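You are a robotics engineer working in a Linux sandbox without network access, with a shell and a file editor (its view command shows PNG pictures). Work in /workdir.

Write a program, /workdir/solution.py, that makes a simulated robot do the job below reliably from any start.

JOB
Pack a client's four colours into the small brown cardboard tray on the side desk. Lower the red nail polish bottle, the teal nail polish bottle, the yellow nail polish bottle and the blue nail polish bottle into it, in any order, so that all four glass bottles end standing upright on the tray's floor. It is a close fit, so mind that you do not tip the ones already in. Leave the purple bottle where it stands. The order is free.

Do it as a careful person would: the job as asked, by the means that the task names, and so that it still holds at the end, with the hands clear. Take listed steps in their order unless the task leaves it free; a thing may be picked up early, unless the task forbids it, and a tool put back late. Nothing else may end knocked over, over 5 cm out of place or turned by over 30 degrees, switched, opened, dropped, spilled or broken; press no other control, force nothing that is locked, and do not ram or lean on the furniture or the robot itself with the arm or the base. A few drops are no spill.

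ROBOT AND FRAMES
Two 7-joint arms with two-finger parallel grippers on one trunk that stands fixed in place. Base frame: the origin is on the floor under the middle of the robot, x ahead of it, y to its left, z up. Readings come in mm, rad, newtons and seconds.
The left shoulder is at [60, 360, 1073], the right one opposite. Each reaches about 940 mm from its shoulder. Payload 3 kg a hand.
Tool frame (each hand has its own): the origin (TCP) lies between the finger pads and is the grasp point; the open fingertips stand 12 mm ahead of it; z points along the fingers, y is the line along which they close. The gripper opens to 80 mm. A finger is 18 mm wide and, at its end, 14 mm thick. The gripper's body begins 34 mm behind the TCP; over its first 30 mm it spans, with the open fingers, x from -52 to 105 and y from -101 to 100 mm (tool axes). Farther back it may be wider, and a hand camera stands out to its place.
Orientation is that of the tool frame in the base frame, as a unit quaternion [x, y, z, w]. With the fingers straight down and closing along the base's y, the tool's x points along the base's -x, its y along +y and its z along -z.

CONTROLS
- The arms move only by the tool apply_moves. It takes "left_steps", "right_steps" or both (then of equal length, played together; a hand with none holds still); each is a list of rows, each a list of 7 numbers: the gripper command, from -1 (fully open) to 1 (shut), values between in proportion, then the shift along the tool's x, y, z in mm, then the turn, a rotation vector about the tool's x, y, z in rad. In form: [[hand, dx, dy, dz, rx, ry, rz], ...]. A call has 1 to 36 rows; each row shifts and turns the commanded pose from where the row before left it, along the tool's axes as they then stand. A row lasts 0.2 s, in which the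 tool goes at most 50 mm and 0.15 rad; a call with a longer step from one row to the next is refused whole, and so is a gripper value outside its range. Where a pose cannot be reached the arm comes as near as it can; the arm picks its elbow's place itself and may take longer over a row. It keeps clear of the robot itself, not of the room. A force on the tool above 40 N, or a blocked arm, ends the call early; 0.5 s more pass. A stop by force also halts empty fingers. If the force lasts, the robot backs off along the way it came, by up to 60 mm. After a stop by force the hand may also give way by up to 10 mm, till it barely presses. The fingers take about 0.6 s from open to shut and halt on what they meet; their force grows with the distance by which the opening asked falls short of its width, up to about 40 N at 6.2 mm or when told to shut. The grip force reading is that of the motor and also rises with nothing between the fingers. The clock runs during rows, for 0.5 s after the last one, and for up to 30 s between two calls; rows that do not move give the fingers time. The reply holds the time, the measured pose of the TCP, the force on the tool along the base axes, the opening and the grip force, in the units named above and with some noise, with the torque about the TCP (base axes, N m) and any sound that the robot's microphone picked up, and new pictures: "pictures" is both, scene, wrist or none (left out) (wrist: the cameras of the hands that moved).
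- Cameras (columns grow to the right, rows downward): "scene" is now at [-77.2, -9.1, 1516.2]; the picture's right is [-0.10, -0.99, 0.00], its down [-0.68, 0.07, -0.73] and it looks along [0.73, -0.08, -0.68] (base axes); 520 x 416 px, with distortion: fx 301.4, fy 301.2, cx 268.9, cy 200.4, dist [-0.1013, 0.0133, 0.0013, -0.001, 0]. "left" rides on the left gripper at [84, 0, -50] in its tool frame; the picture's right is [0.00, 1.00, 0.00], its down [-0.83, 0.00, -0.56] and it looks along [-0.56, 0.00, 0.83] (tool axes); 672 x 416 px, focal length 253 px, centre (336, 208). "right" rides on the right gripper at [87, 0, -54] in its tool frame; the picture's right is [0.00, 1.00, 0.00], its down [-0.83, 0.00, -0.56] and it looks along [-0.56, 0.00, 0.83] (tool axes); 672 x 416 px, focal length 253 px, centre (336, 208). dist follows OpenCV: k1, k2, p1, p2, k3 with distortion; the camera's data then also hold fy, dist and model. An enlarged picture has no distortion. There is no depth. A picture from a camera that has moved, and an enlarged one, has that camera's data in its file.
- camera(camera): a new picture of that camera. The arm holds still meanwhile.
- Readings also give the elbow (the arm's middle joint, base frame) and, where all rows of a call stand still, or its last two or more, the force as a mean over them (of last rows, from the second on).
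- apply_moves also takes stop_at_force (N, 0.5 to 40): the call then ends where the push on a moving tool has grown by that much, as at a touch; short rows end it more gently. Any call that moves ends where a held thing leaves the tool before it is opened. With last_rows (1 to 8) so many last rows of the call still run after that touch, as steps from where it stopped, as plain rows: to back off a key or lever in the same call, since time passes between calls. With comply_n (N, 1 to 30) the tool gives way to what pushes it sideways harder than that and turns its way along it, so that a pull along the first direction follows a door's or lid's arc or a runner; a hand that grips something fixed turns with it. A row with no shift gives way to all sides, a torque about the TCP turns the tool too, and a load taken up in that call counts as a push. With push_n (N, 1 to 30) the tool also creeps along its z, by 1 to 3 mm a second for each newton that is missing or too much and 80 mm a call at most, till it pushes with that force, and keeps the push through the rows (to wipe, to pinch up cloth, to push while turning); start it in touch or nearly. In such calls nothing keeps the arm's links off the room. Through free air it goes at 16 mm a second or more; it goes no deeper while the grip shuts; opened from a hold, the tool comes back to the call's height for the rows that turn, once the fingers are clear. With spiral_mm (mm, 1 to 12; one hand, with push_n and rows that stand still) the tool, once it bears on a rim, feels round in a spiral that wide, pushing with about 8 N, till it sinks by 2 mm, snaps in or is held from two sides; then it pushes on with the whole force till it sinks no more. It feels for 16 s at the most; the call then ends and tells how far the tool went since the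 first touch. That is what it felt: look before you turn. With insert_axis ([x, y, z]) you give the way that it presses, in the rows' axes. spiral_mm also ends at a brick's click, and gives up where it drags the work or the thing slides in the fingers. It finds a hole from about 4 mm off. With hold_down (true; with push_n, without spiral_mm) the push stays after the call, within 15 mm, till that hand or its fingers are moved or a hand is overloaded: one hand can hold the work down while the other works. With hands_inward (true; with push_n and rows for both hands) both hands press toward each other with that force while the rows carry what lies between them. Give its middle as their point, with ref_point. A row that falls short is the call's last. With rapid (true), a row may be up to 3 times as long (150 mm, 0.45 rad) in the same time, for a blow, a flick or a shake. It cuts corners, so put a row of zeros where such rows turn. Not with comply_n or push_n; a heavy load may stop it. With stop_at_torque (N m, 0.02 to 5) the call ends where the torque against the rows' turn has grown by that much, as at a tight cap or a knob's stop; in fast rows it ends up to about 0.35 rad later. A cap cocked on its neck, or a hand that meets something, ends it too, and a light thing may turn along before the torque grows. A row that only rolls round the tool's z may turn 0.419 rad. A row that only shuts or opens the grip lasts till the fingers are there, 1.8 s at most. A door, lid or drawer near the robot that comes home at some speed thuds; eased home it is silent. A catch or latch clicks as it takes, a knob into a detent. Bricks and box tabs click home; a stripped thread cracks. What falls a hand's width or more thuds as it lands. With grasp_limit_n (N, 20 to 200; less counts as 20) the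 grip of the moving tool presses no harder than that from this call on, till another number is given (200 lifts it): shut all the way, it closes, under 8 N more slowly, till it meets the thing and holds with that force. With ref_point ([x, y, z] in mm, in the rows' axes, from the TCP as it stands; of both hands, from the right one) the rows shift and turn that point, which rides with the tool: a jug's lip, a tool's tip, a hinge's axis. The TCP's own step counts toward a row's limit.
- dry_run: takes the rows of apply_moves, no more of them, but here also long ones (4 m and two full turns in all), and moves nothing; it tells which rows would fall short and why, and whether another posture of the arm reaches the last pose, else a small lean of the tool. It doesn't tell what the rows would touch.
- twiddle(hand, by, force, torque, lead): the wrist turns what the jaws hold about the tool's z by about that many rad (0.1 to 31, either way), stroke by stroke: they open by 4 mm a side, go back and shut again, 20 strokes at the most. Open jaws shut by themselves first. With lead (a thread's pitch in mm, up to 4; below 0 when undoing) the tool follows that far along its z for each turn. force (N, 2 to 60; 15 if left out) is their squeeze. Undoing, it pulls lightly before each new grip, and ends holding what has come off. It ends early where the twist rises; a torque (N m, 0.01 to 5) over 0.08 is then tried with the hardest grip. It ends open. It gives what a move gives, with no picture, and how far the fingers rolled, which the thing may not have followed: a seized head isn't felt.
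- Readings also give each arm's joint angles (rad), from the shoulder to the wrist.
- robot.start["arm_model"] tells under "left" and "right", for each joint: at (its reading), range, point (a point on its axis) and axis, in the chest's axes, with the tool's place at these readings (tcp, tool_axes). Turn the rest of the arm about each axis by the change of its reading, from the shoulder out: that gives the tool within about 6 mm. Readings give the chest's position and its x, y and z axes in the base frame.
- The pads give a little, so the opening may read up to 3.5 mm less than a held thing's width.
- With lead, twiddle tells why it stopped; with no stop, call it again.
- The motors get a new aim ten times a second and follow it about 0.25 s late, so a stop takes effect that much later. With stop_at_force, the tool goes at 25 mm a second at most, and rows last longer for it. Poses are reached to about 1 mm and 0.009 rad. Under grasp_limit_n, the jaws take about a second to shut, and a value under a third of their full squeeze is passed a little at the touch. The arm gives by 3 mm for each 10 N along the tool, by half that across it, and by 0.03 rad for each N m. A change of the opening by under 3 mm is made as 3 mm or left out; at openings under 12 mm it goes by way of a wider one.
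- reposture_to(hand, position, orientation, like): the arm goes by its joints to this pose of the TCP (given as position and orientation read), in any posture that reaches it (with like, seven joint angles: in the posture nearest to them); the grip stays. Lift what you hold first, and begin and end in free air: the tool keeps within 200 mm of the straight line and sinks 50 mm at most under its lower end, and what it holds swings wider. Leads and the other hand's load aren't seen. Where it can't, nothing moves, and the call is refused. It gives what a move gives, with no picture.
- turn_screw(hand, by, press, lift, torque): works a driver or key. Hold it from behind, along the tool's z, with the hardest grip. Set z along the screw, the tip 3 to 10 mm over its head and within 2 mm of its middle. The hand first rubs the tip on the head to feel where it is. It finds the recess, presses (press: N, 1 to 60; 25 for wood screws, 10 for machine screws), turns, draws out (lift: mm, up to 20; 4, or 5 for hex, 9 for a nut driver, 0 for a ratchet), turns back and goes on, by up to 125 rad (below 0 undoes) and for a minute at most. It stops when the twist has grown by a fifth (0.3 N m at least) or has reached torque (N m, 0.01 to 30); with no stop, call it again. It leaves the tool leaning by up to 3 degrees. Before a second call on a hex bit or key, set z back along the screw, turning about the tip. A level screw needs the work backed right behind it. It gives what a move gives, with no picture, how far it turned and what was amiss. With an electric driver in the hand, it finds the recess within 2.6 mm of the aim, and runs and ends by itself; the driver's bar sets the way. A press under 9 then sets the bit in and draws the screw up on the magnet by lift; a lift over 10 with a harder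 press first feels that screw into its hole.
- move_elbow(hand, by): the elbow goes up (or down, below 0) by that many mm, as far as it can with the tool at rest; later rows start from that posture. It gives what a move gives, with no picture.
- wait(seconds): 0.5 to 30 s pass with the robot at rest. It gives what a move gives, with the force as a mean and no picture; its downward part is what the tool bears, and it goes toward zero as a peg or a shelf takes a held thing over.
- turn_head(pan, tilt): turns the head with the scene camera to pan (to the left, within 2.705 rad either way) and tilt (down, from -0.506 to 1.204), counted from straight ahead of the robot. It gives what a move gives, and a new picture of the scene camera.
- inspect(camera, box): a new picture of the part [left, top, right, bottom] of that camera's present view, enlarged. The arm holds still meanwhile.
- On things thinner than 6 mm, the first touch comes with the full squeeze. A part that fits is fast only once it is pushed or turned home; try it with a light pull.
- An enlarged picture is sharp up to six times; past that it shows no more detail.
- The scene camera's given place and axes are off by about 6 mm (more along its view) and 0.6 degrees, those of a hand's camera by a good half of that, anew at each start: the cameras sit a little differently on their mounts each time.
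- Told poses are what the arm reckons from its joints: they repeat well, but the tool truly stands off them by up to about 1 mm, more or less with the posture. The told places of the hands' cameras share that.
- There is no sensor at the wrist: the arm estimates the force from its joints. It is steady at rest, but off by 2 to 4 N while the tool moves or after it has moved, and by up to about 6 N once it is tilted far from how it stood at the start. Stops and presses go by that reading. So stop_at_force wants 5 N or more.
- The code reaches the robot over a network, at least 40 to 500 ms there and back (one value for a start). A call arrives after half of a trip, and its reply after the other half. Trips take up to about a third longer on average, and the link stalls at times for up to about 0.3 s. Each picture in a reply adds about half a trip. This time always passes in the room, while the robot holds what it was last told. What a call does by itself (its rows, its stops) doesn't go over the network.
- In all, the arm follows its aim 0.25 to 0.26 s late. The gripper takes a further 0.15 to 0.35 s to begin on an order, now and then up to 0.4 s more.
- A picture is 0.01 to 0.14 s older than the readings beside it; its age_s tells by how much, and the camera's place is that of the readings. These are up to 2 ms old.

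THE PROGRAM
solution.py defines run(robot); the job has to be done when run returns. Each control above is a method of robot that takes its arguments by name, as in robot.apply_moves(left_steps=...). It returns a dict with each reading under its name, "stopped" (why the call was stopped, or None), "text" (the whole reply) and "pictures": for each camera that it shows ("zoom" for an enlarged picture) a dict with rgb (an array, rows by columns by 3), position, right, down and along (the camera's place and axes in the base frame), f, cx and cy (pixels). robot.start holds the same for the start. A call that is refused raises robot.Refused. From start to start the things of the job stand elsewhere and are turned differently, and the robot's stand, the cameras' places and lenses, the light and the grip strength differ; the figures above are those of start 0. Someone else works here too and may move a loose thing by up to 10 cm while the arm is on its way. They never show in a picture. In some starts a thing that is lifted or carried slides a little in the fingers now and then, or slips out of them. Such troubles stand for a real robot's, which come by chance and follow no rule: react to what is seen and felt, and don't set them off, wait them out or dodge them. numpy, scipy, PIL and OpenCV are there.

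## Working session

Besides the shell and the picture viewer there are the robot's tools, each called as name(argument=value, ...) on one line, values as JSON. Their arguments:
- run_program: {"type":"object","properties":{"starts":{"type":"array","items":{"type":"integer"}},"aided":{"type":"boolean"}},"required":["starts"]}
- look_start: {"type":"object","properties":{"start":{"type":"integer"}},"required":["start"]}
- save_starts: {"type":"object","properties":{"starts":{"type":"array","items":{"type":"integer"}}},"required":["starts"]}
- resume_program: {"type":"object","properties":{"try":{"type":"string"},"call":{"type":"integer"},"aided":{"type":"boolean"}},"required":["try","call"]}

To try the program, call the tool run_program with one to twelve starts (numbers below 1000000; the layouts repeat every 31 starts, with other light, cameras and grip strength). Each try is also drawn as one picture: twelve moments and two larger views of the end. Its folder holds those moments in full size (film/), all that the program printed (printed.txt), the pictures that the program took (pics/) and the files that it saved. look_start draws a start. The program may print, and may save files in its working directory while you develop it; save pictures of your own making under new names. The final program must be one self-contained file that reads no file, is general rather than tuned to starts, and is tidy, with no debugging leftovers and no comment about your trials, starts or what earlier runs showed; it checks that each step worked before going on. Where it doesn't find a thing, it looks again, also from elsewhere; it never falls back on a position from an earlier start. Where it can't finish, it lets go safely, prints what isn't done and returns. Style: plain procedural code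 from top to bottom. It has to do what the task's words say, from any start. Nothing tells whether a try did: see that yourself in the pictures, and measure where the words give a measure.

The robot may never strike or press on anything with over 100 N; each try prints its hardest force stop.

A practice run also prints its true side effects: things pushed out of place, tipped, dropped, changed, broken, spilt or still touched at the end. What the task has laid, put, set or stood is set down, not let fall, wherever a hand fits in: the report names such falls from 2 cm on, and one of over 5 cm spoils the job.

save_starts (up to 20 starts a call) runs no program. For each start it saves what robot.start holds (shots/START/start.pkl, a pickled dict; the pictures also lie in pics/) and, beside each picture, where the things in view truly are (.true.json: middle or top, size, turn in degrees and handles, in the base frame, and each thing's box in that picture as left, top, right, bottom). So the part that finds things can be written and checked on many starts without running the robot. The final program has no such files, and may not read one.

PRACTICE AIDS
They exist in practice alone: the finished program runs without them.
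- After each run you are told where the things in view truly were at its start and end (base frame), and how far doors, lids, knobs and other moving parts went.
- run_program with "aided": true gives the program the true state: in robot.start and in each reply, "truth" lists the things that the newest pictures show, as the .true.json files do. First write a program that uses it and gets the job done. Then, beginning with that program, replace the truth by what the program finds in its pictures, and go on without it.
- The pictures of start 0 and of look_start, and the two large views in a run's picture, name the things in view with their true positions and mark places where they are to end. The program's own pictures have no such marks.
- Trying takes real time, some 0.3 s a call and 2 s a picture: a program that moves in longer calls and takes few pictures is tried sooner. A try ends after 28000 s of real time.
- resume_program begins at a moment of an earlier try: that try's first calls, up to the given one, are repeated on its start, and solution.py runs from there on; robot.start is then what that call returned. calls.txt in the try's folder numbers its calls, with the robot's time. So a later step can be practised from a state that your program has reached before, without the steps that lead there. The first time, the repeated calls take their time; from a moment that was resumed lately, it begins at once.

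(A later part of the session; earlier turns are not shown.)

```bash
cd /workdir; wc -l src/main.py; sed -n 1,380p src/main.py
```

```text
1070 src/main.py
"""Pack the red, teal, yellow and blue nail polish bottles upright into the cardboard tray.

Lengths are in mm, angles in rad. A pose is a pair (p, R) in the base frame. A bottle's p is the
middle of its foot and its z axis points to the cap. The dict w holds the robot and what it knows.
"""
import functools
import itertools

import cv2
import numpy as np
from scipy.ndimage import map_coordinates
from scipy.optimize import least_squares
from scipy.spatial.transform import Rotation

WANTED = ("red", "teal", "yellow", "blue")
COLOURS = WANTED + ("purple",)
SQUARE = ("teal", "yellow")             # square bottles with gold caps; the rest are round with black caps
SIDE = {"left": 1.0, "right": -1.0}
UP = np.array([0.0, 0.0, 1.0])

DESK = 770.0                            # height of the desk top
RIM, FLOOR = 36.0, 3.0                  # the tray's rim and floor above the desk
OPENING = np.array([54.0, 45.0])        # half the length and width inside the rim
SLOTS = np.array([[26.0 * a, 20.5 * b, FLOOR] for a in (1, -1) for b in (1, -1)])
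CAP, BODY = 58.0, 20.0                  # the two heights above its foot at which a bottle is gripped
WIDTH = {CAP: 16.0, BODY: 31.0}
PICK_PLAY, RELEASE_PLAY = 18.0, 10.0    # how much wider than the bottle the fingers open
HOLDS = [(height, twist) for twist in (0.0, 0.3, -0.3, 0.6, -0.6) for height in (CAP, BODY)]
TRAVEL = DESK + 118.0                   # an empty hand travels with all its parts above this

CIRCLE = np.array([[np.cos(a), np.sin(a), 0.0] for a in np.arange(16) * np.pi / 8])
CORNERS = np.array([[1.0, 1, 0], [-1, 1, 0], [-1, -1, 0], [1, -1, 0]])
TILTS = np.radians([*range(-133, 36, 7), *range(84, 134, 7)])    # in between, the cap would hide the bottle from the camera
YAWS = np.radians(np.arange(0, 360, 10))


# ---------------------------------------------------------------- geometry

def turned(vector):
    return Rotation.from_rotvec(vector).as_matrix()


def turn_between(R0, R1):
    return Rotation.from_matrix(R1 @ R0.T).as_rotvec()


def length(v):
    return np.linalg.norm(v, axis=-1)


def placed(points, pose):
    return pose[0] + points @ pose[1].T


def inside_hull(corners, points):
    """How far each point lies inside the convex hull of the corners, by their first two coordinates."""
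    corners = np.array(corners)[:, :2]
    hull = corners[cv2.convexHull(corners.astype(np.float32), returnPoints=False)[:, 0]]
    normal = (np.roll(hull, -1, 0) - hull)[:, ::-1] * [-1, 1]
    normal /= length(normal)[:, None] + 1e-9
    return (normal @ points[:, :2].T - (hull * normal).sum(1)[:, None]).min(0)


def tool_axes(yaw, tilt):
    """Fingers down with the camera towards yaw, then tilted so that the camera rises."""
    c, s = np.cos(tilt), np.sin(tilt)
    return turned(UP * yaw) @ np.array([[c, 0, s], [0, -1, 0], [s, 0, -c]])


def bottle_axes(heading, tilt):
    return turned(UP * heading) @ turned([0, tilt, 0])


def upright(pose):
    return pose[1][2, 2] > 0.99


def grip_point(pose, height=CAP):
    return pose[0] + height * pose[1][:, 2]


def in_tray(w, p):
    return bool((abs((p - w["tray"][0]) @ w["tray"][1])[:2] < OPENING).all())


def ground(w, p):
    return DESK + FLOOR * in_tray(w, p)


def standing(w, p, yaw):
    return np.array([p[0], p[1], ground(w, p)]), bottle_axes(yaw, 0)


def lying(w, colour, middle, heading):
    R = bottle_axes(heading, np.pi / 2)
    return np.array([middle[0], middle[1], ground(w, middle) + (12.5 if colour in SQUARE else 15)]) - 19 * R[:, 2], R


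def swung(pose, height, angle):
    """A bottle, swung round the place where it is gripped."""
    R = turned(UP * angle) @ pose[1]
    return grip_point(pose, height) - height * R[:, 2], R


def stack(section, levels):
    return np.vstack([section * radius + UP * height for radius, height in levels])


def shapes(colour):
    """Convex outlines of the body, of its shoulder (which always shows the colour) and of the cap."""
    if colour in SQUARE:
        return (stack(CORNERS * [11.6, 13.8, 0], [(1, 1), (1, 36.5)]),
                stack(CORNERS * [9.1, 11.5, 0], [(1, 24), (1, 35.5)]), stack(CIRCLE, [(7.7, 40), (7.9, 72.6)]))
    return (stack(CIRCLE, [(14.7, 1), (14.7, 29), (8.7, 36)]),
            stack(CIRCLE, [(13.7, 24), (13.7, 29), (8.7, 35)]), stack(CIRCLE, [(7.5, 40), (7.8, 73.6)]))


SHAPES = {colour: shapes(colour) for colour in COLOURS}
GRIPS = np.array([[tool_axes(yaw, tilt) for yaw in YAWS] for tilt in TILTS])
HAND_OUTLINE = np.vstack([CORNERS * [52, 101, 0] - 70 * UP, CORNERS * [50, 50, 0] - 230 * UP, [[106, 0, -70]]])
BOTTLE_SKIN = stack(CIRCLE[::2], [(17, 0), (17, 19), (17, 38), (8.5, 50), (8.5, 62), (8.5, 74)])


def apart(a, b):
    """How far the foot or the cap of a bottle differs between two poses."""
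    return max(length(a[0] - b[0]), length(grip_point(a) - grip_point(b)))


# ---------------------------------------------------------------- pictures

def ramp(x, zero, one):
    return np.clip((x - zero) / (one - zero), 0, 1)


def colour_maps(rgb):
    """How much each pixel looks like each polish and cap, judged against the wood's tint and brightness."""
    log = np.log(cv2.GaussianBlur(rgb.astype(np.float32), (0, 0), 0.7) + 8)
    tint = np.dstack([log[..., 0] - log[..., 1], log[..., 2] - log[..., 1], log.mean(2)])
    wood = tint[(abs(tint[..., 0] - 0.3) < 0.2) & (abs(tint[..., 1] + 0.46) < 0.24)]
    if len(wood):
        tint -= np.median(wood[wood[:, 2] >= np.percentile(wood[:, 2], 40)], 0)
    r, b, light = np.moveaxis(tint, 2, 0)
    return dict(light=np.ascontiguousarray(light),
                wood=ramp(abs(r), 0.14, 0.06) * ramp(abs(b), 0.16, 0.08) * ramp(abs(light), 0.55, 0.35),
                red=ramp(r, 0.3, 0.7) * ramp(r + b, 0.6, 1.0) * ramp(b, 0.75, 0.55),
                teal=ramp(r, -0.28, -0.55) * ramp(b, 0.72, 0.52),
                yellow=ramp(b, -0.12, -0.42) * ramp(r + b / 4, -0.02, -0.16),
                blue=ramp(b, 0.5, 0.78) * ramp(r, 0, -0.2),
                purple=ramp(b, 0.55, 0.8) * ramp(r, -0.02, 0.15),
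                gold=ramp(b, -0.2, -0.55) * ramp(r + b / 4, -0.32, -0.16) * ramp(r, 0.85, 0.65),
                pale=ramp(r + b, -0.12, -0.3) * ramp(r, -0.45, -0.3),
                glare=ramp(light, 0.1, 0.3),
                black=ramp(light, -0.8, -1.3) * ramp(abs(r), 0.65, 0.4) * ramp(abs(b - 0.18), 0.62, 0.4),
                grey=ramp(b - r, 0.22, 0.4) * ramp(b, 0.63, 0.52) * ramp(r, -0.48, -0.36))


def camera_of(picture):
    return dict(eye=np.array(picture["position"]), axes=np.array([picture[k] for k in ("right", "down", "along")]),
                f=picture["f"], centre=np.array([picture["cx"], picture["cy"]]) - 0.5)


def project(view, points):
    q = (points - view["eye"]) @ view["axes"].T
    return q[..., :2] / np.maximum(q[..., 2:], 5.0) * view["f"] + view["centre"]


def at_height(view, px, z):
    ray = np.append((px - view["centre"]) / view["f"], 1) @ view["axes"]
    return view["eye"] + ray * (z - view["eye"][2]) / min(ray[2], -1e-3)


def sample(image, px):
    return map_coordinates(image, [px[..., 1], px[..., 0]], order=1, mode="nearest")


def paint(mask, view, points, value):
    corners = np.clip(project(view, points), -4000, 4000).round().astype(np.int32)
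    cv2.fillConvexPoly(mask, cv2.convexHull(corners), value)


def remounted(camera, error):
    return dict(camera, eye=camera["eye"] + error[:3], axes=camera["axes"] @ turned(error[3:]))


def pad_edges(gap):
    """Points on the outline of the two dark finger pads (tool frame), with the outline's way and its outside."""
    edges = [((9.1, 9.3, 7.8), (9.1, 9.45, -4.7), (0, 1, 0)), ((6, 8, -5.75), (-7.5, 7.95, -5.75), (0, 1, 0)),
             ((9.1, 2, 9.6), (9.1, 6.5, 9.6), (0, 0, 1)), ((-7.65, 2, -5.7), (-7.65, 6, -5.7), (-1, 0, 0))]
    pad = np.array([(p + [0, gap / 2, 0], np.subtract(b, a) / 20, out) for a, b, out in edges for p in np.linspace(a, b, 6)])
    return np.concatenate([pad, pad * [1, -1, 1]]).transpose(1, 0, 2)


def mount_error(camera, rgb, gap):
    """How a hand camera sits off its told place, from the pads in its picture; None if they show badly."""
    grey = cv2.GaussianBlur(rgb.astype(np.float32).mean(2), (0, 0), 0.7)
    points, along, outward = pad_edges(gap)
    px = project(camera, points)
    normal = (project(camera, points + along) - px)[:, ::-1] * [1, -1]
    normal *= (np.sign(((project(camera, points + outward) - px) * normal).sum(1)) / length(normal))[:, None]
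    shifts = np.mgrid[-14:14.1:0.8, -14:14.1:0.8, -15:15.1:1.5].reshape(3, -1).T @ camera["axes"]
    px = project(camera, points - shifts[:, None])
    inside, outside = sample(grey, px - 2.5 * normal), sample(grey, px + 2.5 * normal)
    error = np.append(shifts[(np.minimum(outside - inside, 60) - inside / 2).mean(1).argmax()], [0, 0, 0])
    spread = np.repeat([3.0, 0.005], 3)
    for reach in (5, 4, 3):
        s = np.arange(-reach, reach + 0.1, 0.25)
        px = project(remounted(camera, error), points)
        line = px[:, None] + s[:, None] * normal[:, None]
        rise = sample(grey, line + normal[:, None]) - sample(grey, line - normal[:, None])
        weight = np.maximum(rise - 0.6 * rise.max(1)[:, None], 0) * (abs(s - s[rise.argmax(1)][:, None]) < 2.5) + 1e-9
        px += normal * (weight @ s / weight.sum(1))[:, None]
        sharp = rise.max(1) > 15
        fit = least_squares(lambda x: np.append(2 * sharp * ((project(remounted(camera, x), points) - px) * normal).sum(1),
                                                x / spread), error, loss="soft_l1", x_scale=spread)
        error = fit.x
    return error if (sharp & (abs(fit.fun[:len(px)]) < 1.2)).mean() > 0.75 else None


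def hand_view(w, hand):
    """The newest picture of a hand camera, calibrated, with the gripper masked."""
    picture, gap, (p, R) = w["reply"]["pictures"][hand], finger_gap(w, hand), tool_pose(w, hand)
    told = camera_of(picture)
    mount, errors = w["mounts"].setdefault(hand, (dict(told, eye=(told["eye"] - p) @ R, axes=told["axes"] @ R), []))
    error = mount_error(mount, picture["rgb"], gap) if gap > 24 else None
    if error is not None:
        errors.append(error)
    camera = remounted(mount, np.median(errors or [np.zeros(6)], 0))
    fingers = np.zeros(picture["rgb"].shape[:2], np.uint8)
    fingers[-16:] = 1
    for sections in ([(11, 8, 7, 12), (11, 10, 9, -9)], [(12, 8, 12, -7), (14, 14, 20, -36)]):
        hull = np.vstack([CORNERS * [dx, dy, 0] + [0, gap / 2 + y, z] for dx, dy, y, z in sections])
        paint(fingers, camera, hull, 1)
        paint(fingers, camera, hull * [1, -1, 1], 1)
    return dict(camera, eye=p + R @ camera["eye"], axes=camera["axes"] @ R.T, maps=colour_maps(picture["rgb"]), fingers=fingers)


def scene_view(w, aim):
    """Turn the head to a point and take an enlarged picture of the desk around it."""
    way = aim - w["robot"].start["pictures"]["scene"]["position"]
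    w["reply"] = w["robot"].turn_head(pan=float(np.arctan2(way[1], way[0])), tilt=float(np.arctan2(-way[2], length(way[:2]))))
    wide = camera_of(w["reply"]["pictures"]["scene"])
    middle, half = project(wide, aim), np.array([380, 304]) * wide["f"] / length(way)
    picture = w["robot"].inspect(camera="scene", box=[int(v) for v in (*(middle - half), *(middle + half))])["pictures"]["zoom"]
    return dict(camera_of(picture), maps=colour_maps(picture["rgb"]), fingers=np.zeros(picture["rgb"].shape[:2], np.uint8))


def hidden(w, view, colour=None, pose=None):
    """The pixels taken by the gripper, by known bottles and by the tray's walls, as far as they lie before the given bottle."""
    bottles = {c: b for c, b in w["bottles"].items() if c != colour} | ({colour: pose} if pose else {})
    mask = np.zeros_like(view["fingers"])
    for c in sorted(bottles, key=lambda c: -length(grip_point(bottles[c]) - view["eye"])):
        for shape in SHAPES[c][::2]:
            paint(mask, view, placed(shape + 2.5 * np.sign(shape - shape.mean(0)), bottles[c]), int(c != colour))
    corners = CORNERS * [*(OPENING + 1), 0]
    for a, b in zip(corners, np.roll(corners, 1, 0)) if pose else ():
        eye, body = ((p - w["tray"][0]) @ w["tray"][1] - a for p in (view["eye"], pose[0] + 19 * pose[1][:, 2]))
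        if (eye @ (a + b)) * (body @ (a + b)) < 0:
            paint(mask, view, placed(np.array([a, b, a + (RIM + 2) * UP, b + (RIM + 2) * UP]), w["tray"]), 1)
    return (mask | view["fingers"]) > 0


# ---------------------------------------------------------------- finding the desk and the tray

def desk_outline(view, centre):
    """The corners of the stretch of wood around a point on the desk."""
    grid = centre + np.mgrid[-360:361:4, -360:361:4, :1].T[0]
    wood = map_coordinates(view["maps"]["wood"], project(view, grid).T[::-1], order=0).T > 0.5
    count, labels = cv2.connectedComponents(cv2.morphologyEx(wood.astype(np.uint8), cv2.MORPH_OPEN, np.ones((5, 5))))
    if count < 2:
        return []
    points = grid[labels == 1 + np.bincount(labels.ravel())[1:].argmax()]
    return list(points[cv2.convexHull(points[:, :2].astype(np.float32), returnPoints=False)[:, 0]])


def rim_match(view, mask, centre, yaws, reach, cell):
    """Best place for the rim, which is lighter than the inside: pose, and each side's contrast and visible share."""
    n, border = int((reach + 60) / cell), int(60 / cell)
    half, step = np.round(OPENING / cell).astype(int), max(1, round(1.5 / cell))
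    lens = np.column_stack([np.eye(3, 2) * view["f"], np.append(view["centre"], 1)]) @ view["axes"]
    found = []
    for yaw in yaws:
        grid = turned(UP * yaw) * cell
        grid[:, 2] = centre + RIM * UP - n * (grid[:, 0] + grid[:, 1])
        warp = lens @ (grid - np.outer(view["eye"], UP))
        light, clear = (cv2.warpPerspective(image.astype(np.float32), warp, (2 * n + 1, 2 * n + 1),
                                            flags=cv2.INTER_LINEAR | cv2.WARP_INVERSE_MAP) for image in (view["maps"]["light"], ~mask))
        sides = []
        for axis, box in ((1, (1, 2 * half[1] - 1)), (0, (2 * half[0] - 1, 1))):
            shows = np.roll(clear, step, axis) * np.roll(clear, -step, axis)
            rise = np.tanh((np.roll(light, -step, axis) - np.roll(light, step, axis)) / 0.25) * shows
            sides += [[np.roll(cv2.blur(image, box), -sign * half[1 - axis], axis) for image in (sign * rise, shows)] for sign in (1, -1)]
        sides = np.array(sides)[..., border:-border, border:-border]
        total = np.sqrt(np.maximum(sides[:, 0], 0) + 0.04).sum(0)
        row, col = np.unravel_index(total.argmax(), total.shape)
        pose = (grid @ [col + border, row + border, 1] - RIM * UP, turned(UP * yaw))
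        found.append((total[row, col], pose, *sides[..., row, col].T))
    return max(found, key=lambda item: item[0])[1:]


def match_near(view, mask, pose, reach):
    yaw = np.arctan2(pose[1][1, 0], pose[1][0, 0])
    return rim_match(view, mask, pose[0], yaw + np.radians(np.arange(-4, 4.1, 0.5)), reach, 0.5)


def find_tray(w, view, centre, reach):
    """The tray's pose, if all four sides of its rim show within reach of a point."""
    mask = hidden(w, view)
    rough = rim_match(view, mask, centre, np.radians(np.arange(-90, 90, 4)), reach, 1.5)[0]
    pose, contrast, shows = match_near(view, mask, rough, 20)
    return pose if contrast.min() > 0.33 and contrast.mean() > 0.52 and (contrast / (shows + 1e-6)).min() > 0.42 else None


def check_tray(w, view):
    """Refine the tray's pose where it shows. False if the picture says that it is no longer there."""
    mask, sight = hidden(w, view), view["eye"] - w["tray"][0] - RIM * UP
    pose, contrast, shows = match_near(view, mask, w["tray"], 6)
    if shows.mean() < 0.35 or sight[2] < 0.45 * length(sight):
        return True
    if (contrast.sum() < 0.5 * shows.sum() or (contrast < 0.3 * shows - 0.1).any()
            or match_near(view, mask, w["tray"], 25)[1].sum() > contrast.sum() + 0.35):
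        return False
    if shows.mean() > 0.55 and shows.reshape(2, 2).max(1).min() > 0.6:
        w["tray"] = ((pose[0] + w["tray"][0]) / 2, pose[1]) if length(pose[0] - w["tray"][0]) < 3 else pose
    return True


# ---------------------------------------------------------------- finding the bottles

def cap_maps(w, view, colour, scale):
    """Where a cap may be and where one surely is. Wide dark areas are no cap, and in the tray only its grey top tells."""
    maps, tray = view["maps"], np.zeros_like(view["fingers"])
    if colour in SQUARE:
        return np.maximum(maps["gold"], maps["pale"]), maps["gold"]
    paint(tray, view, placed(stack(CORNERS * [*(OPENING + 3), 0], [(1, 0), (1, RIM)]), w["tray"]), 1)
    narrow = cv2.morphologyEx(maps["black"], cv2.MORPH_TOPHAT, np.ones((int(12 * scale) * 2 + 1,) * 2))
    return np.maximum(maps["black"], maps["grey"]), np.where(tray, maps["grey"], narrow)


def share_in_sight(view, mask, points):
    canvas = np.zeros_like(view["fingers"])
    paint(canvas, view, points, 1)
    return min(canvas[~mask].sum() / (cv2.contourArea(cv2.convexHull(project(view, points).astype(np.float32))) + 1), 1)


def patch(w, view, colour, pose, margin, blur):
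    """The usable pixels on and around a bottle, with how much they speak for and against its polish and its cap."""
    scale = view["f"] / length(pose[0] + 42 * pose[1][:, 2] - view["eye"])
    mask, outside = hidden(w, view, colour, pose), np.ones_like(view["fingers"])
    paint(outside, view, placed(np.vstack(SHAPES[colour]), pose), 0)
    step, soft = max(1, round(scale * blur ** 0.5)), max(0.9, 0.8 * scale * blur)
    near = (cv2.distanceTransform(outside, cv2.DIST_L2, 3) < margin * scale) & ~mask
    rows, cols = np.array(np.nonzero(near[::step, ::step])) * step
    polish, glare, may, sure = [(cv2.GaussianBlur(m, (0, 0), 0.7 * soft) if blur > 1 else m)[rows, cols]
                                for m in (view["maps"][colour], view["maps"]["glare"], *cap_maps(w, view, colour, scale))]
    shoulder, cap = (share_in_sight(view, mask, placed(shape, pose)) for shape in SHAPES[colour][1:])
    return dict(view=view, px=np.column_stack([cols, rows]), polish=polish, may=may, sure=sure * (1 - polish),
                no_polish=(1 - polish) * (1 - 0.85 * glare), no_cap=(1 - may) * (1 - 0.85 * glare),
                soft=soft, step=step, scale=scale, shows=min(shoulder, cap + 0.3))


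def outlines(part, colour, pose):
    """How much each pixel of a patch belongs to the bottle, to its shoulder and to its cap."""
    body, shoulder, cap = (0.5 + 0.5 * np.tanh(inside_hull(project(part["view"], placed(shape, pose)), part["px"]) / part["soft"])
                           for shape in SHAPES[colour])
    whole = np.maximum(body, cap)
    if (part["view"]["eye"] - pose[0]) @ pose[1][:, 2] < 38:
        cap = cap * (1 - body)
    return whole, shoulder * (1 - cap), cap


def misfit(part, colour, pose):
    (whole, shoulder, cap), polish = outlines(part, colour, pose), part["polish"]
    return np.append((1 - whole) * polish - shoulder * part["no_polish"], (1 - cap) * part["sure"] - cap * part["no_cap"])


def judge(w, views, colour, pose):
    """How much of the pictures a pose explains, how much of the bottle shows, and whether its body or all of it agrees."""
    gain, sums, shows = 0.0, np.zeros((3, 2)), []
    for view in views:
        part = patch(w, view, colour, pose, 8, 1)
```

```bash
cd /workdir; sed -n 380,760p src/main.py
```

```text
        part = patch(w, view, colour, pose, 8, 1)
        (whole, shoulder, cap), polish = outlines(part, colour, pose), part["polish"]
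        gain += ((polish ** 2 + part["sure"] ** 2).sum() - (misfit(part, colour, pose) ** 2).sum()) * part["step"] ** 2
        sums += [[shoulder @ polish, shoulder @ part["no_polish"]], [cap @ part["may"], cap @ part["no_cap"]], [whole @ polish, (1 - whole) @ polish]]
        shows.append(part["shows"])
    shares = sums[:, 0] / (sums.sum(1) + 1e-6)
    body = max(shows) > 0.6 and shares[0] > 0.35 and shares[2] > 0.72
    return dict(pose=pose, gain=gain, shows=max(shows), shares=shares, body=body, good=body and shares[1] > 0.62)


def fit_bottle(w, views, colour, pose, freedom):
    """Fit a bottle's outline to the pictures. The rows of freedom are its likely shifts and turns about the cap."""
    pivot, (p, R) = grip_point(pose), pose

    def moved(x):
        twist = x @ freedom
        Q = turned(twist[3:])
        return pivot + Q @ (p - pivot) + twist[:3], Q @ R

    x = np.zeros(len(freedom))
    for margin, blur in ((16, 3), (7, 1)):
        parts = [patch(w, view, colour, moved(x), margin, blur) for view in views]
        x = least_squares(lambda x: np.concatenate([misfit(part, colour, moved(x)) * part["step"] / part["scale"] for part in parts] + [2 * x]),
                          x, xtol=1e-3, ftol=1e-3, max_nfev=15).x
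    return judge(w, views, colour, moved(x))


def fit_resting(w, views, colour, pose):
    """Fit a bottle that can only shift and turn on what it rests on."""
    rows = [0, 1] if upright(pose) and colour not in SQUARE else [0, 1, 5]
    return fit_bottle(w, views, colour, pose, np.diag([10, 10, 0, 0, 0, 0.5])[rows])


def search_bottle(w, views, colour):
    """Look for a bottle anywhere near the tray: standing, lying or, with two pictures, leaning on something."""
    blobs = []
    for view in views:
        mask = cv2.morphologyEx(((view["maps"][colour] > 0.5) & ~hidden(w, view, colour)).astype(np.uint8), cv2.MORPH_CLOSE, np.ones((5, 5)))
        _, _, stats, middles = cv2.connectedComponentsWithStats(mask)
        for area, px in zip(stats[1:, 4], middles[1:]):
            p = at_height(view, px, DESK + 25)
            size = area * (length(p - view["eye"]) / view["f"]) ** 2
            if 60 < size < 3000 and length(p - w["tray"][0]) < 450:
                blobs.append((size, p, at_height(view, px, DESK + 16)))
    fits, tried = [], []
    for _, high, low in sorted(blobs, key=lambda blob: -blob[0]):
        if len(tried) < 3 and all(length(high - p) > 25 for p in tried):
            tried.append(high)
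            stands = [standing(w, high, yaw) for yaw in np.arange(4 if colour in SQUARE else 1) * np.pi / 4]
            lies = [lying(w, colour, low, heading) for heading in np.arange(16) * np.pi / 8]
            for poses, count in ((stands, 1), (lies, 2)):
                poses.sort(key=lambda pose: -judge(w, views, colour, pose)["gain"])
                fits += [fit_resting(w, views, colour, pose) for pose in poses[:count]]
    fits.sort(key=lambda fit: -fit["gain"] * (1.1 if upright(fit["pose"]) else 1))
    if fits and len(views) > 1:
        free = max((fit_bottle(w, views, colour, fit["pose"], np.diag([10, 10, 10, 0.4, 0.4, 0.4])) for fit in fits[:3]), key=lambda fit: fit["gain"])
        axis = free["pose"][1][:, 2]
        if free["gain"] > 1.15 * fits[0]["gain"] and axis[2] < 0.98 and apart(free["pose"], fits[0]["pose"]) > 7:
            fits.insert(0, dict(free, pose=(free["pose"][0], bottle_axes(np.arctan2(axis[1], axis[0]), np.arccos(axis[2])))))
    return fits[0] if fits and fits[0]["good"] else None


def observe(w, views, colours=COLOURS, focus=None):
    """Bring the bottles up to date: track those that one picture shows, find afresh those that two show.

    A bottle that doesn't agree with the pictures becomes doubtful."""
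    for colour in colours:
        known = w["bottles"].get(colour)
        shows = [judge(w, [view], colour, known)["shows"] if known and colour != focus else 1 for view in views]
        if max(shows, default=0) < 0.75:
            continue
        sighted = [view for view, share in zip(views, shows) if share > 0.45]
        fit = fit_resting(w, sighted, colour, known) if known and len(sighted) == 1 else None
        if fit and fit["good"]:
            if colour == focus or apart(fit["pose"], known) > 13:
                w["bottles"][colour] = fit["pose"]
        elif not fit or fit["shows"] > 0.6 or colour == focus:
            fit = search_bottle(w, sighted, colour)
            if fit:
                w["bottles"][colour] = fit["pose"]
            if fit and (len(sighted) > 1 or upright(fit["pose"])):
                w["doubtful"].discard(colour)
            elif colour in w["bottles"]:
                w["doubtful"].add(colour)


def still_there(w, view, colour):
    """False if a picture shows that a bottle's body is not where it was."""
    known = w["bottles"][colour]
    verdict, fit = judge(w, [view], colour, known), fit_resting(w, [view], colour, known)
    return verdict["shows"] < 0.6 or verdict["body"] or (fit["body"] and apart(fit["pose"], known) < 6)


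def see_in_hand(w, hand, colour, held):
    """The pose of a held bottle in the tool frame, as it may have slid outward or swung between the pads."""
    view, (p, R) = hand_view(w, hand), tool_pose(w, hand)
    foot, axes = p + R @ held[0], R @ held[1]
    axis, still = axes[:, 2], np.zeros(3)
    freedom = np.reshape([(6 * axis, still), (still, 0.03 * R[:, 1])] + [(still, 0.2 * axis)] * (colour in SQUARE), (-1, 6))
    fits = [fit_bottle(w, [view], colour, (foot - slide * axis, axes), freedom) for slide in (0, 12)]
    fits = [fit for fit in fits if fit["body"] and (foot - fit["pose"][0]) @ axis > -2.5]
    if fits:
        foot, axes = max(fits, key=lambda fit: fit["gain"])["pose"]
    w["bottles"][colour] = foot, axes
    return view, ((foot - p) @ R, R.T @ axes)


# ---------------------------------------------------------------- the arm's room and reach

def shoulder_of(hand):
    return np.array([60.0, 360.0 * SIDE[hand], 1073.0])


def bearing(hand, p):
    way = p - shoulder_of(hand)
    return np.arctan2(way[..., 1], way[..., 0])


def swing_of(hand, p, R):
    """How far the hand is turned from camera-outward, counted the way that its last joint can go."""
    yaw = np.arctan2(R[..., 1, 0] + R[..., 0, 1], R[..., 0, 0] - R[..., 1, 1])
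    return (SIDE[hand] * (yaw - bearing(hand, p)) + np.pi / 4) % (2 * np.pi) - np.pi / 4


def wrist_of(hand, p, R):
    z = R[..., 2]
    flange = p - 207 * z
    out = flange - shoulder_of(hand)
    out = out - z * (out * z).sum(-1)[..., None]
    return flange - 88 * out / length(out)[..., None]


def bend_of(hand, p, R):
    """How much steeper the fingers point than the forearm with the elbow up. Below zero the arm would drop its elbow."""
    reach, z = wrist_of(hand, p, R) - shoulder_of(hand), R[..., 2]
    span = length(reach)
    forearm = np.arcsin(reach[..., 2] / span) - np.arccos(np.minimum((span ** 2 + 393 ** 2 - 327 ** 2) / (2 * 393 * span), 1))
    return forearm - np.arctan2(z[..., 2], (z * reach)[..., :2].sum(-1) / length(reach[..., :2]))


def hand_boxes(gap):
    """Low and high corners of boxes round one half of the hand: pad, finger, body, camera, flange."""
    g = gap / 2
    return np.array([[[-9, g, -7], [9, g + 14, 12]], [[-10, g + 3, -12], [10, g + 19, -7]], [[-11, g + 6, -34], [11, g + 26, -12]],
                     [[-52, 0, -110], [52, 101, -34]], [[52, 0, -100], [93, 20, -34]], [[93, 0, -100], [106, 20, -48]],
                     [[-58, 0, -260], [58, 58, -110]]])


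def hand_depth(R, gap):
    """How far the hand's lowest corner lies below the TCP."""
    down = -R[..., None, None, 2, :] * [1, np.nan, 1]
    down[..., 1] = abs(R[..., None, None, 2, 1])
    return (hand_boxes(gap) * down).max(-2).sum(-1).max(-1)


def hand_room(hand, p, R, gap, points):
    """The least distance from the hand and wrist to the points, for each of several poses."""
    q = np.einsum("snj,sjk->snk", points - p[:, None], R)
    q[..., 1] = abs(q[..., 1])
    room = [length(np.maximum(np.maximum(low - q, q - high), 0)) for low, high in hand_boxes(gap)]
    return np.min(room + [length(points - wrist_of(hand, p, R)[:, None]) - 65], axis=(0, 2))


def bottle_room(pose, points):
    """The least distance from a bottle to the points."""
    q = (points - pose[0]) @ pose[1]
    return min(np.hypot(np.maximum(length(q[:, :2]) - radius, 0), np.maximum(abs(q[:, 2] - middle) - 19, 0)).min()
               for radius, middle in ((17, 19), (8.5, 55)))


def obstacles(w, without=()):
    """Points on the tray's walls and on the known bottles."""
    walls = np.vstack([np.linspace(a, b, 10, endpoint=False) for a, b in zip(CORNERS, np.roll(CORNERS, 1, 0))]) * [*(OPENING + 1), 0]
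    return np.vstack([placed(walls + height * UP, w["tray"]) for height in (RIM / 2, RIM)]
                     + [placed(BOTTLE_SKIN, pose) for colour, pose in w["bottles"].items() if colour not in without])


def crowding(w, hand, stance, gap, points):
    """The cost of coming close to the points, for each usable stance."""
    ps, Rs, cost = stance
    usable, extra = np.isfinite(cost), np.zeros(cost.shape)
    if usable.any():
        room = hand_room(hand, ps[usable], Rs[usable], gap, points)
        extra[usable] = np.where(room < 1.5, np.inf, np.maximum(12 - room, 0) ** 2 / 4)
    return extra


def stances(w, hand, pose, gap, points, tilts, height=CAP):
    """All tool poses on a bottle, by tilt and yaw, with the cost of each (infinite where it won't do).

    The hand is to stay over the desk or between it and the robot, where no wall can be."""
    grip, Rs = grip_point(pose, height), pose[1] @ GRIPS
    rise = np.maximum(ground(w, grip) + 1.0 + hand_depth(Rs, gap) - grip[2], 0)
    ps = grip + rise[..., None] * UP
    swing, bend = swing_of(hand, ps, Rs), bend_of(hand, ps, Rs)
    lean = np.degrees(Rs[..., 2] @ turned(UP * bearing(hand, ps[0, 0])))
    stretch = np.maximum(*(length(wrist_of(hand, ps + h * UP, Rs) - shoulder_of(hand)) for h in (0, 70)))
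    cost = (length(lean[..., :2] - [8, 0]) ** 2 / 90 + 2 * abs(swing) + rise ** 2 / 2
            + (np.maximum(stretch - 670, 0) / 10) ** 2 + (np.maximum(0.3 - bend, 0) / 0.06) ** 2)
    usable = (tilts[:, None] & (rise < (0.1 if upright(pose) else 4 + WIDTH[height] / 6)) & (stretch < 712) & (bend > -0.05)
              & (swing > -0.35) & (swing < 3.8) & (Rs[..., 2, 2] < -0.5) & (abs(Rs[..., 2, 1]) < 0.27))
    outline = (ps[usable][:, None] + HAND_OUTLINE @ Rs[usable].transpose(0, 2, 1)).reshape(-1, 3)
    beyond = -inside_hull(w["desk"] + [shoulder_of(h) for h in SIDE], outline).reshape(-1, len(HAND_OUTLINE)).min(1)
    cost[usable] += np.where(beyond > (70 if upright(pose) else 15), np.inf, np.maximum(beyond + 15, 0) ** 2 / 20)
    for other, p, R in w["ruled out"]:
        if other == hand:
            usable &= (length(ps - p) > 20) | ((Rs * R).sum((-1, -2)) < 2.94)
    stance = ps, Rs, np.where(usable, cost, np.inf)
    return ps, Rs, stance[2] + crowding(w, hand, stance, gap, points)


def sweep(hand, start, goal):
    """Tool poses along a straight line, the hand turning the way round that its last joint allows."""
    ends = []
    for p, R in (start, goal):
        swing = swing_of(hand, p, R)
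        ends.append([*p, swing, *turn_between(tool_axes(bearing(hand, p) + SIDE[hand] * swing, 0), R)])
    way = np.subtract(ends[1], ends[0])
    count = int(max(length(way[:3]) / 12, length(way[3:]) / 0.06)) + 2
    return [(x[:3], turned(x[4:]) @ tool_axes(bearing(hand, x[:3]) + SIDE[hand] * x[3], 0)) for x in np.linspace(*ends, count)]


def raised(pose, gap=80.0):
    """A tool pose, lifted as far as needed to pass over everything on the desk."""
    return pose[0] + UP * max(TRAVEL + hand_depth(pose[1], gap) - pose[0][2], 0), pose[1]


def travel_path(hand, start, goal):
    return [raised(pose) for pose in sweep(hand, raised(start), raised(goal))]


def carry_path(w, hand, colour, held, start, goal, least):
    """Tool poses to above the goal that keep the held bottle as low as the things on its way allow."""
    points, line, gap = obstacles(w, [colour]), sweep(hand, start, goal), finger_gap(w, hand)
    skin = placed(BOTTLE_SKIN, held)
    Rs = np.array([R for _, R in line])
    base = np.array([[p[0], p[1], DESK + max(-(skin @ R[2]).min(), hand_depth(R, gap))] for p, R in line])
    for height in np.arange(least, 100, 2.5):
        ps = base + (height - 4) * UP
        if (hand_room(hand, ps, Rs, gap, points).min() > 2
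                and all(bottle_room((p + R @ held[0], R @ held[1]), points) > 4.9 for p, R in zip(ps, Rs))):
            break
    return list(zip(base + height * UP, Rs)), height


# ---------------------------------------------------------------- planning

def slot_pose(w, slot):
    return placed(SLOTS[slot], w["tray"]), w["tray"][1]


def standing_in_tray(w):
    return [c for c, pose in w["bottles"].items() if c in WANTED and upright(pose) and in_tray(w, pose[0])]


def packed_slots(w):
    """The slot of each bottle that was set down in the tray and leaves the other slots free."""
    inside = {c: w["bottles"][c][0] for c in standing_in_tray(w) if c not in w["slipped"]}
    if len(inside) == len(WANTED):
        return dict(zip(inside, range(4)))
    distances = {c: length(placed(SLOTS, w["tray"]) - p) for c, p in inside.items()}
    return {c: int(d.argmin()) for c, d in distances.items() if np.sort(d)[1] > 35}


def way_blocked(a, b, others):
    """The cost of the bottles that stand on the straight way between two places."""
    line = np.linspace(a[:2], b[:2], 30)
    return sum(25.0 * (length(line - p[:2]).min() < 32) for p in others)


def plan_packing(w):
    """The first step of the best order, choice of slots, hands and grips for the bottles that stand ready."""
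    bottles, packed = w["bottles"], packed_slots(w)
    ready = frozenset(c for c in WANTED if c in bottles and c not in packed and upright(bottles[c]))
    fixed = obstacles(w, ready)
    others = [placed(BOTTLE_SKIN, pose) for c, pose in bottles.items() if c not in ready and c not in packed]
    free = frozenset(k for k in range(4) if k not in packed.values() and all(bottle_room(slot_pose(w, k), o) > 2 for o in others))
    sites = {c: bottles[c] for c in ready} | {k: slot_pose(w, k) for k in free}
    tilts, table = (TILTS > -0.2) & (TILTS < 0.65), {}
    for hand, (site, pose) in itertools.product(SIDE, sites.items()):
        gap = WIDTH[CAP] + (PICK_PLAY if site in ready else RELEASE_PLAY)
        stance = stances(w, hand, pose, gap, fixed, tilts)
        near = {s: crowding(w, hand, stance, gap, placed(BOTTLE_SKIN, sites[s]))[tilts] for s in sites if s != site}
        table[hand, site] = [a[tilts] for a in stance] + [near]
    askew = 6 * np.sin(2 * (YAWS[:, None] - YAWS)) ** 2

    @functools.lru_cache(None)
    def best(left, empty):
        result = (300.0 * len(left), None)
        for colour, slot in itertools.product(sorted(left), sorted(empty)):
            present = (left - {colour}) | (free - empty)
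            if any(length(sites[s][0] - sites[slot][0]) < 35 for s in present):
                continue
            rest = best(left - {colour}, empty - {slot})[0] + length(sites[colour][0] - sites[slot][0]) / 10
            rest += way_blocked(sites[colour][0], sites[slot][0], [sites[s][0] for s in present] + [bottles[c][0] for c in bottles if c not in ready])
            for hand in SIDE:
                (p0, R0, cost0, near0), (p1, R1, cost1, near1) = table[hand, colour], table[hand, slot]
                cost = (cost0 + sum(near0[s] for s in present))[:, :, None] + (cost1 + sum(near1[s] for s in present))[:, None]
                cost = cost + abs(swing_of(hand, p0, R0)[:, :, None] - swing_of(hand, p1, R1)[:, None]) + askew * (colour in SQUARE)
                t, i, j = np.unravel_index(cost.argmin(), cost.shape)
                total = cost[t, i, j] + rest + 2.0 * (left == ready and hand != w["hand"])
                if total < result[0]:
                    result = (total, dict(colour=colour, hand=hand, slot=slot, goal=sites[slot], hold=HOLDS[0],
                                          pick=(p0[t, i], R0[t, i]), place=(p1[t, j], R1[t, j])))
        return result

    return best(ready, free)[1]


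def free_spots(w, points):
    """Bare places on the desk, well in from its edges and in easy reach."""
    grid = w["tray"][0] + np.mgrid[-320:321:40, -320:321:40, :1].reshape(3, -1).T
    return [p for p in grid[inside_hull(w["desk"], grid) > 65] if length((points - p)[:, :2]).min() > 45
            and not in_tray(w, p) and min(length((p - shoulder_of(hand))[:2]) for hand in SIDE) < 760]


def pick_gap(height, twist):
    return WIDTH[height] + PICK_PLAY + 20 * abs(twist)


def plan_standing(w, colour, hold):
    """A step that stands a bottle on the desk, or else lays it where it can be stood up from.

    With a twist the fingers come down askew to a lying bottle and swing it round as they close."""
    (height, twist), gap, points = hold, pick_gap(*hold), obstacles(w, [colour])
    start, itself = swung(w["bottles"][colour], *hold), placed(BOTTLE_SKIN[BOTTLE_SKIN[:, 2] != 38], w["bottles"][colour])
    picks = {hand: stances(w, hand, start, gap, np.vstack([points, itself]), np.ones(len(TILTS), bool), height) for hand in SIDE}
    if not any(np.isfinite(cost).any() for _, _, cost in picks.values()) or (twist and bottle_room(start, points) < 1):
        return None
    others = [pose[0] for c, pose in w["bottles"].items() if c != colour] + [w["tray"][0]] * (not in_tray(w, start[0]))
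    steps, sites = [], []

    def add(cost, hand, goal, place, pick_at, place_at):
        steps.append((cost, dict(colour=colour, hand=hand, slot=None, goal=goal, hold=hold,
                                 pick=(picks[hand][0][pick_at], picks[hand][1][pick_at]), place=(place[0][place_at], place[1][place_at]))))

    for spot, hand in itertools.product(free_spots(w, points), SIDE):
        goal, way = standing(w, spot, 0), length(spot - start[0]) / 15 + way_blocked(start[0], spot, others)
        place = stances(w, hand, goal, WIDTH[CAP] + RELEASE_PLAY, points, abs(TILTS) < 0.9)
        cost = picks[hand][2].min(1) + place[2].min(1) + way
        t = cost.argmin()
        if height == CAP:
            add(cost[t], hand, goal, place, (t, picks[hand][2][t].argmin()), (t, place[2][t].argmin()))
        sites.append((place[2][TILTS < -0.8].min() + way, spot, hand))
    for (stand, spot, second), heading in itertools.product(sorted(sites, key=lambda site: site[0])[:16], np.arange(12) * np.pi / 6):
        goal = lying(w, colour, spot, heading)
        onward = stand + stances(w, second, goal, pick_gap(CAP, 0), points, abs(TILTS + 0.85) < 0.05)[2].min()
        for hand in SIDE:
            if np.isfinite(onward + picks[hand][2].min()) and bottle_room(goal, points) > 15 and not upright(start):
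                place = stances(w, hand, goal, gap, points, np.isfinite(picks[hand][2]).any(1), height)
                cost = 30 + picks[hand][2] + place[2] + onward
                at = np.unravel_index(cost.argmin(), cost.shape)
                add(cost[at], hand, goal, place, at, at)
    return min((item for item in steps if np.isfinite(item[0])), key=lambda item: item[0], default=(0, None))[1]


def plan(w):
    """The next step: stand up a fallen bottle, else take out a packed one that is in the way of that, else pack."""
    fallen = [colour for colour in WANTED if colour in w["bottles"] and not upright(w["bottles"][colour])]
    for hold, colour in itertools.product(HOLDS, fallen):
        if step := plan_standing(w, colour, hold):
            return step
    inside = standing_in_tray(w)
    emptied = dict(w, bottles={c: pose for c, pose in w["bottles"].items() if c not in inside})
    for colour in fallen:
        if inside and any(plan_standing(emptied, colour, hold) for hold in HOLDS):
            for other in sorted(inside, key=lambda c: length(w["bottles"][c][0] - grip_point(w["bottles"][colour]))):
                if step := plan_standing(w, other, HOLDS[0]):
                    return step
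    return plan_packing(w)


# ---------------------------------------------------------------- moving

def tool_pose(w, hand):
    return np.array(w["reply"][hand + "_position"]), Rotation.from_quat(w["reply"][hand + "_orientation"]).as_matrix()


def finger_gap(w, hand):
    return w["reply"][hand + "_finger_gap"]
```

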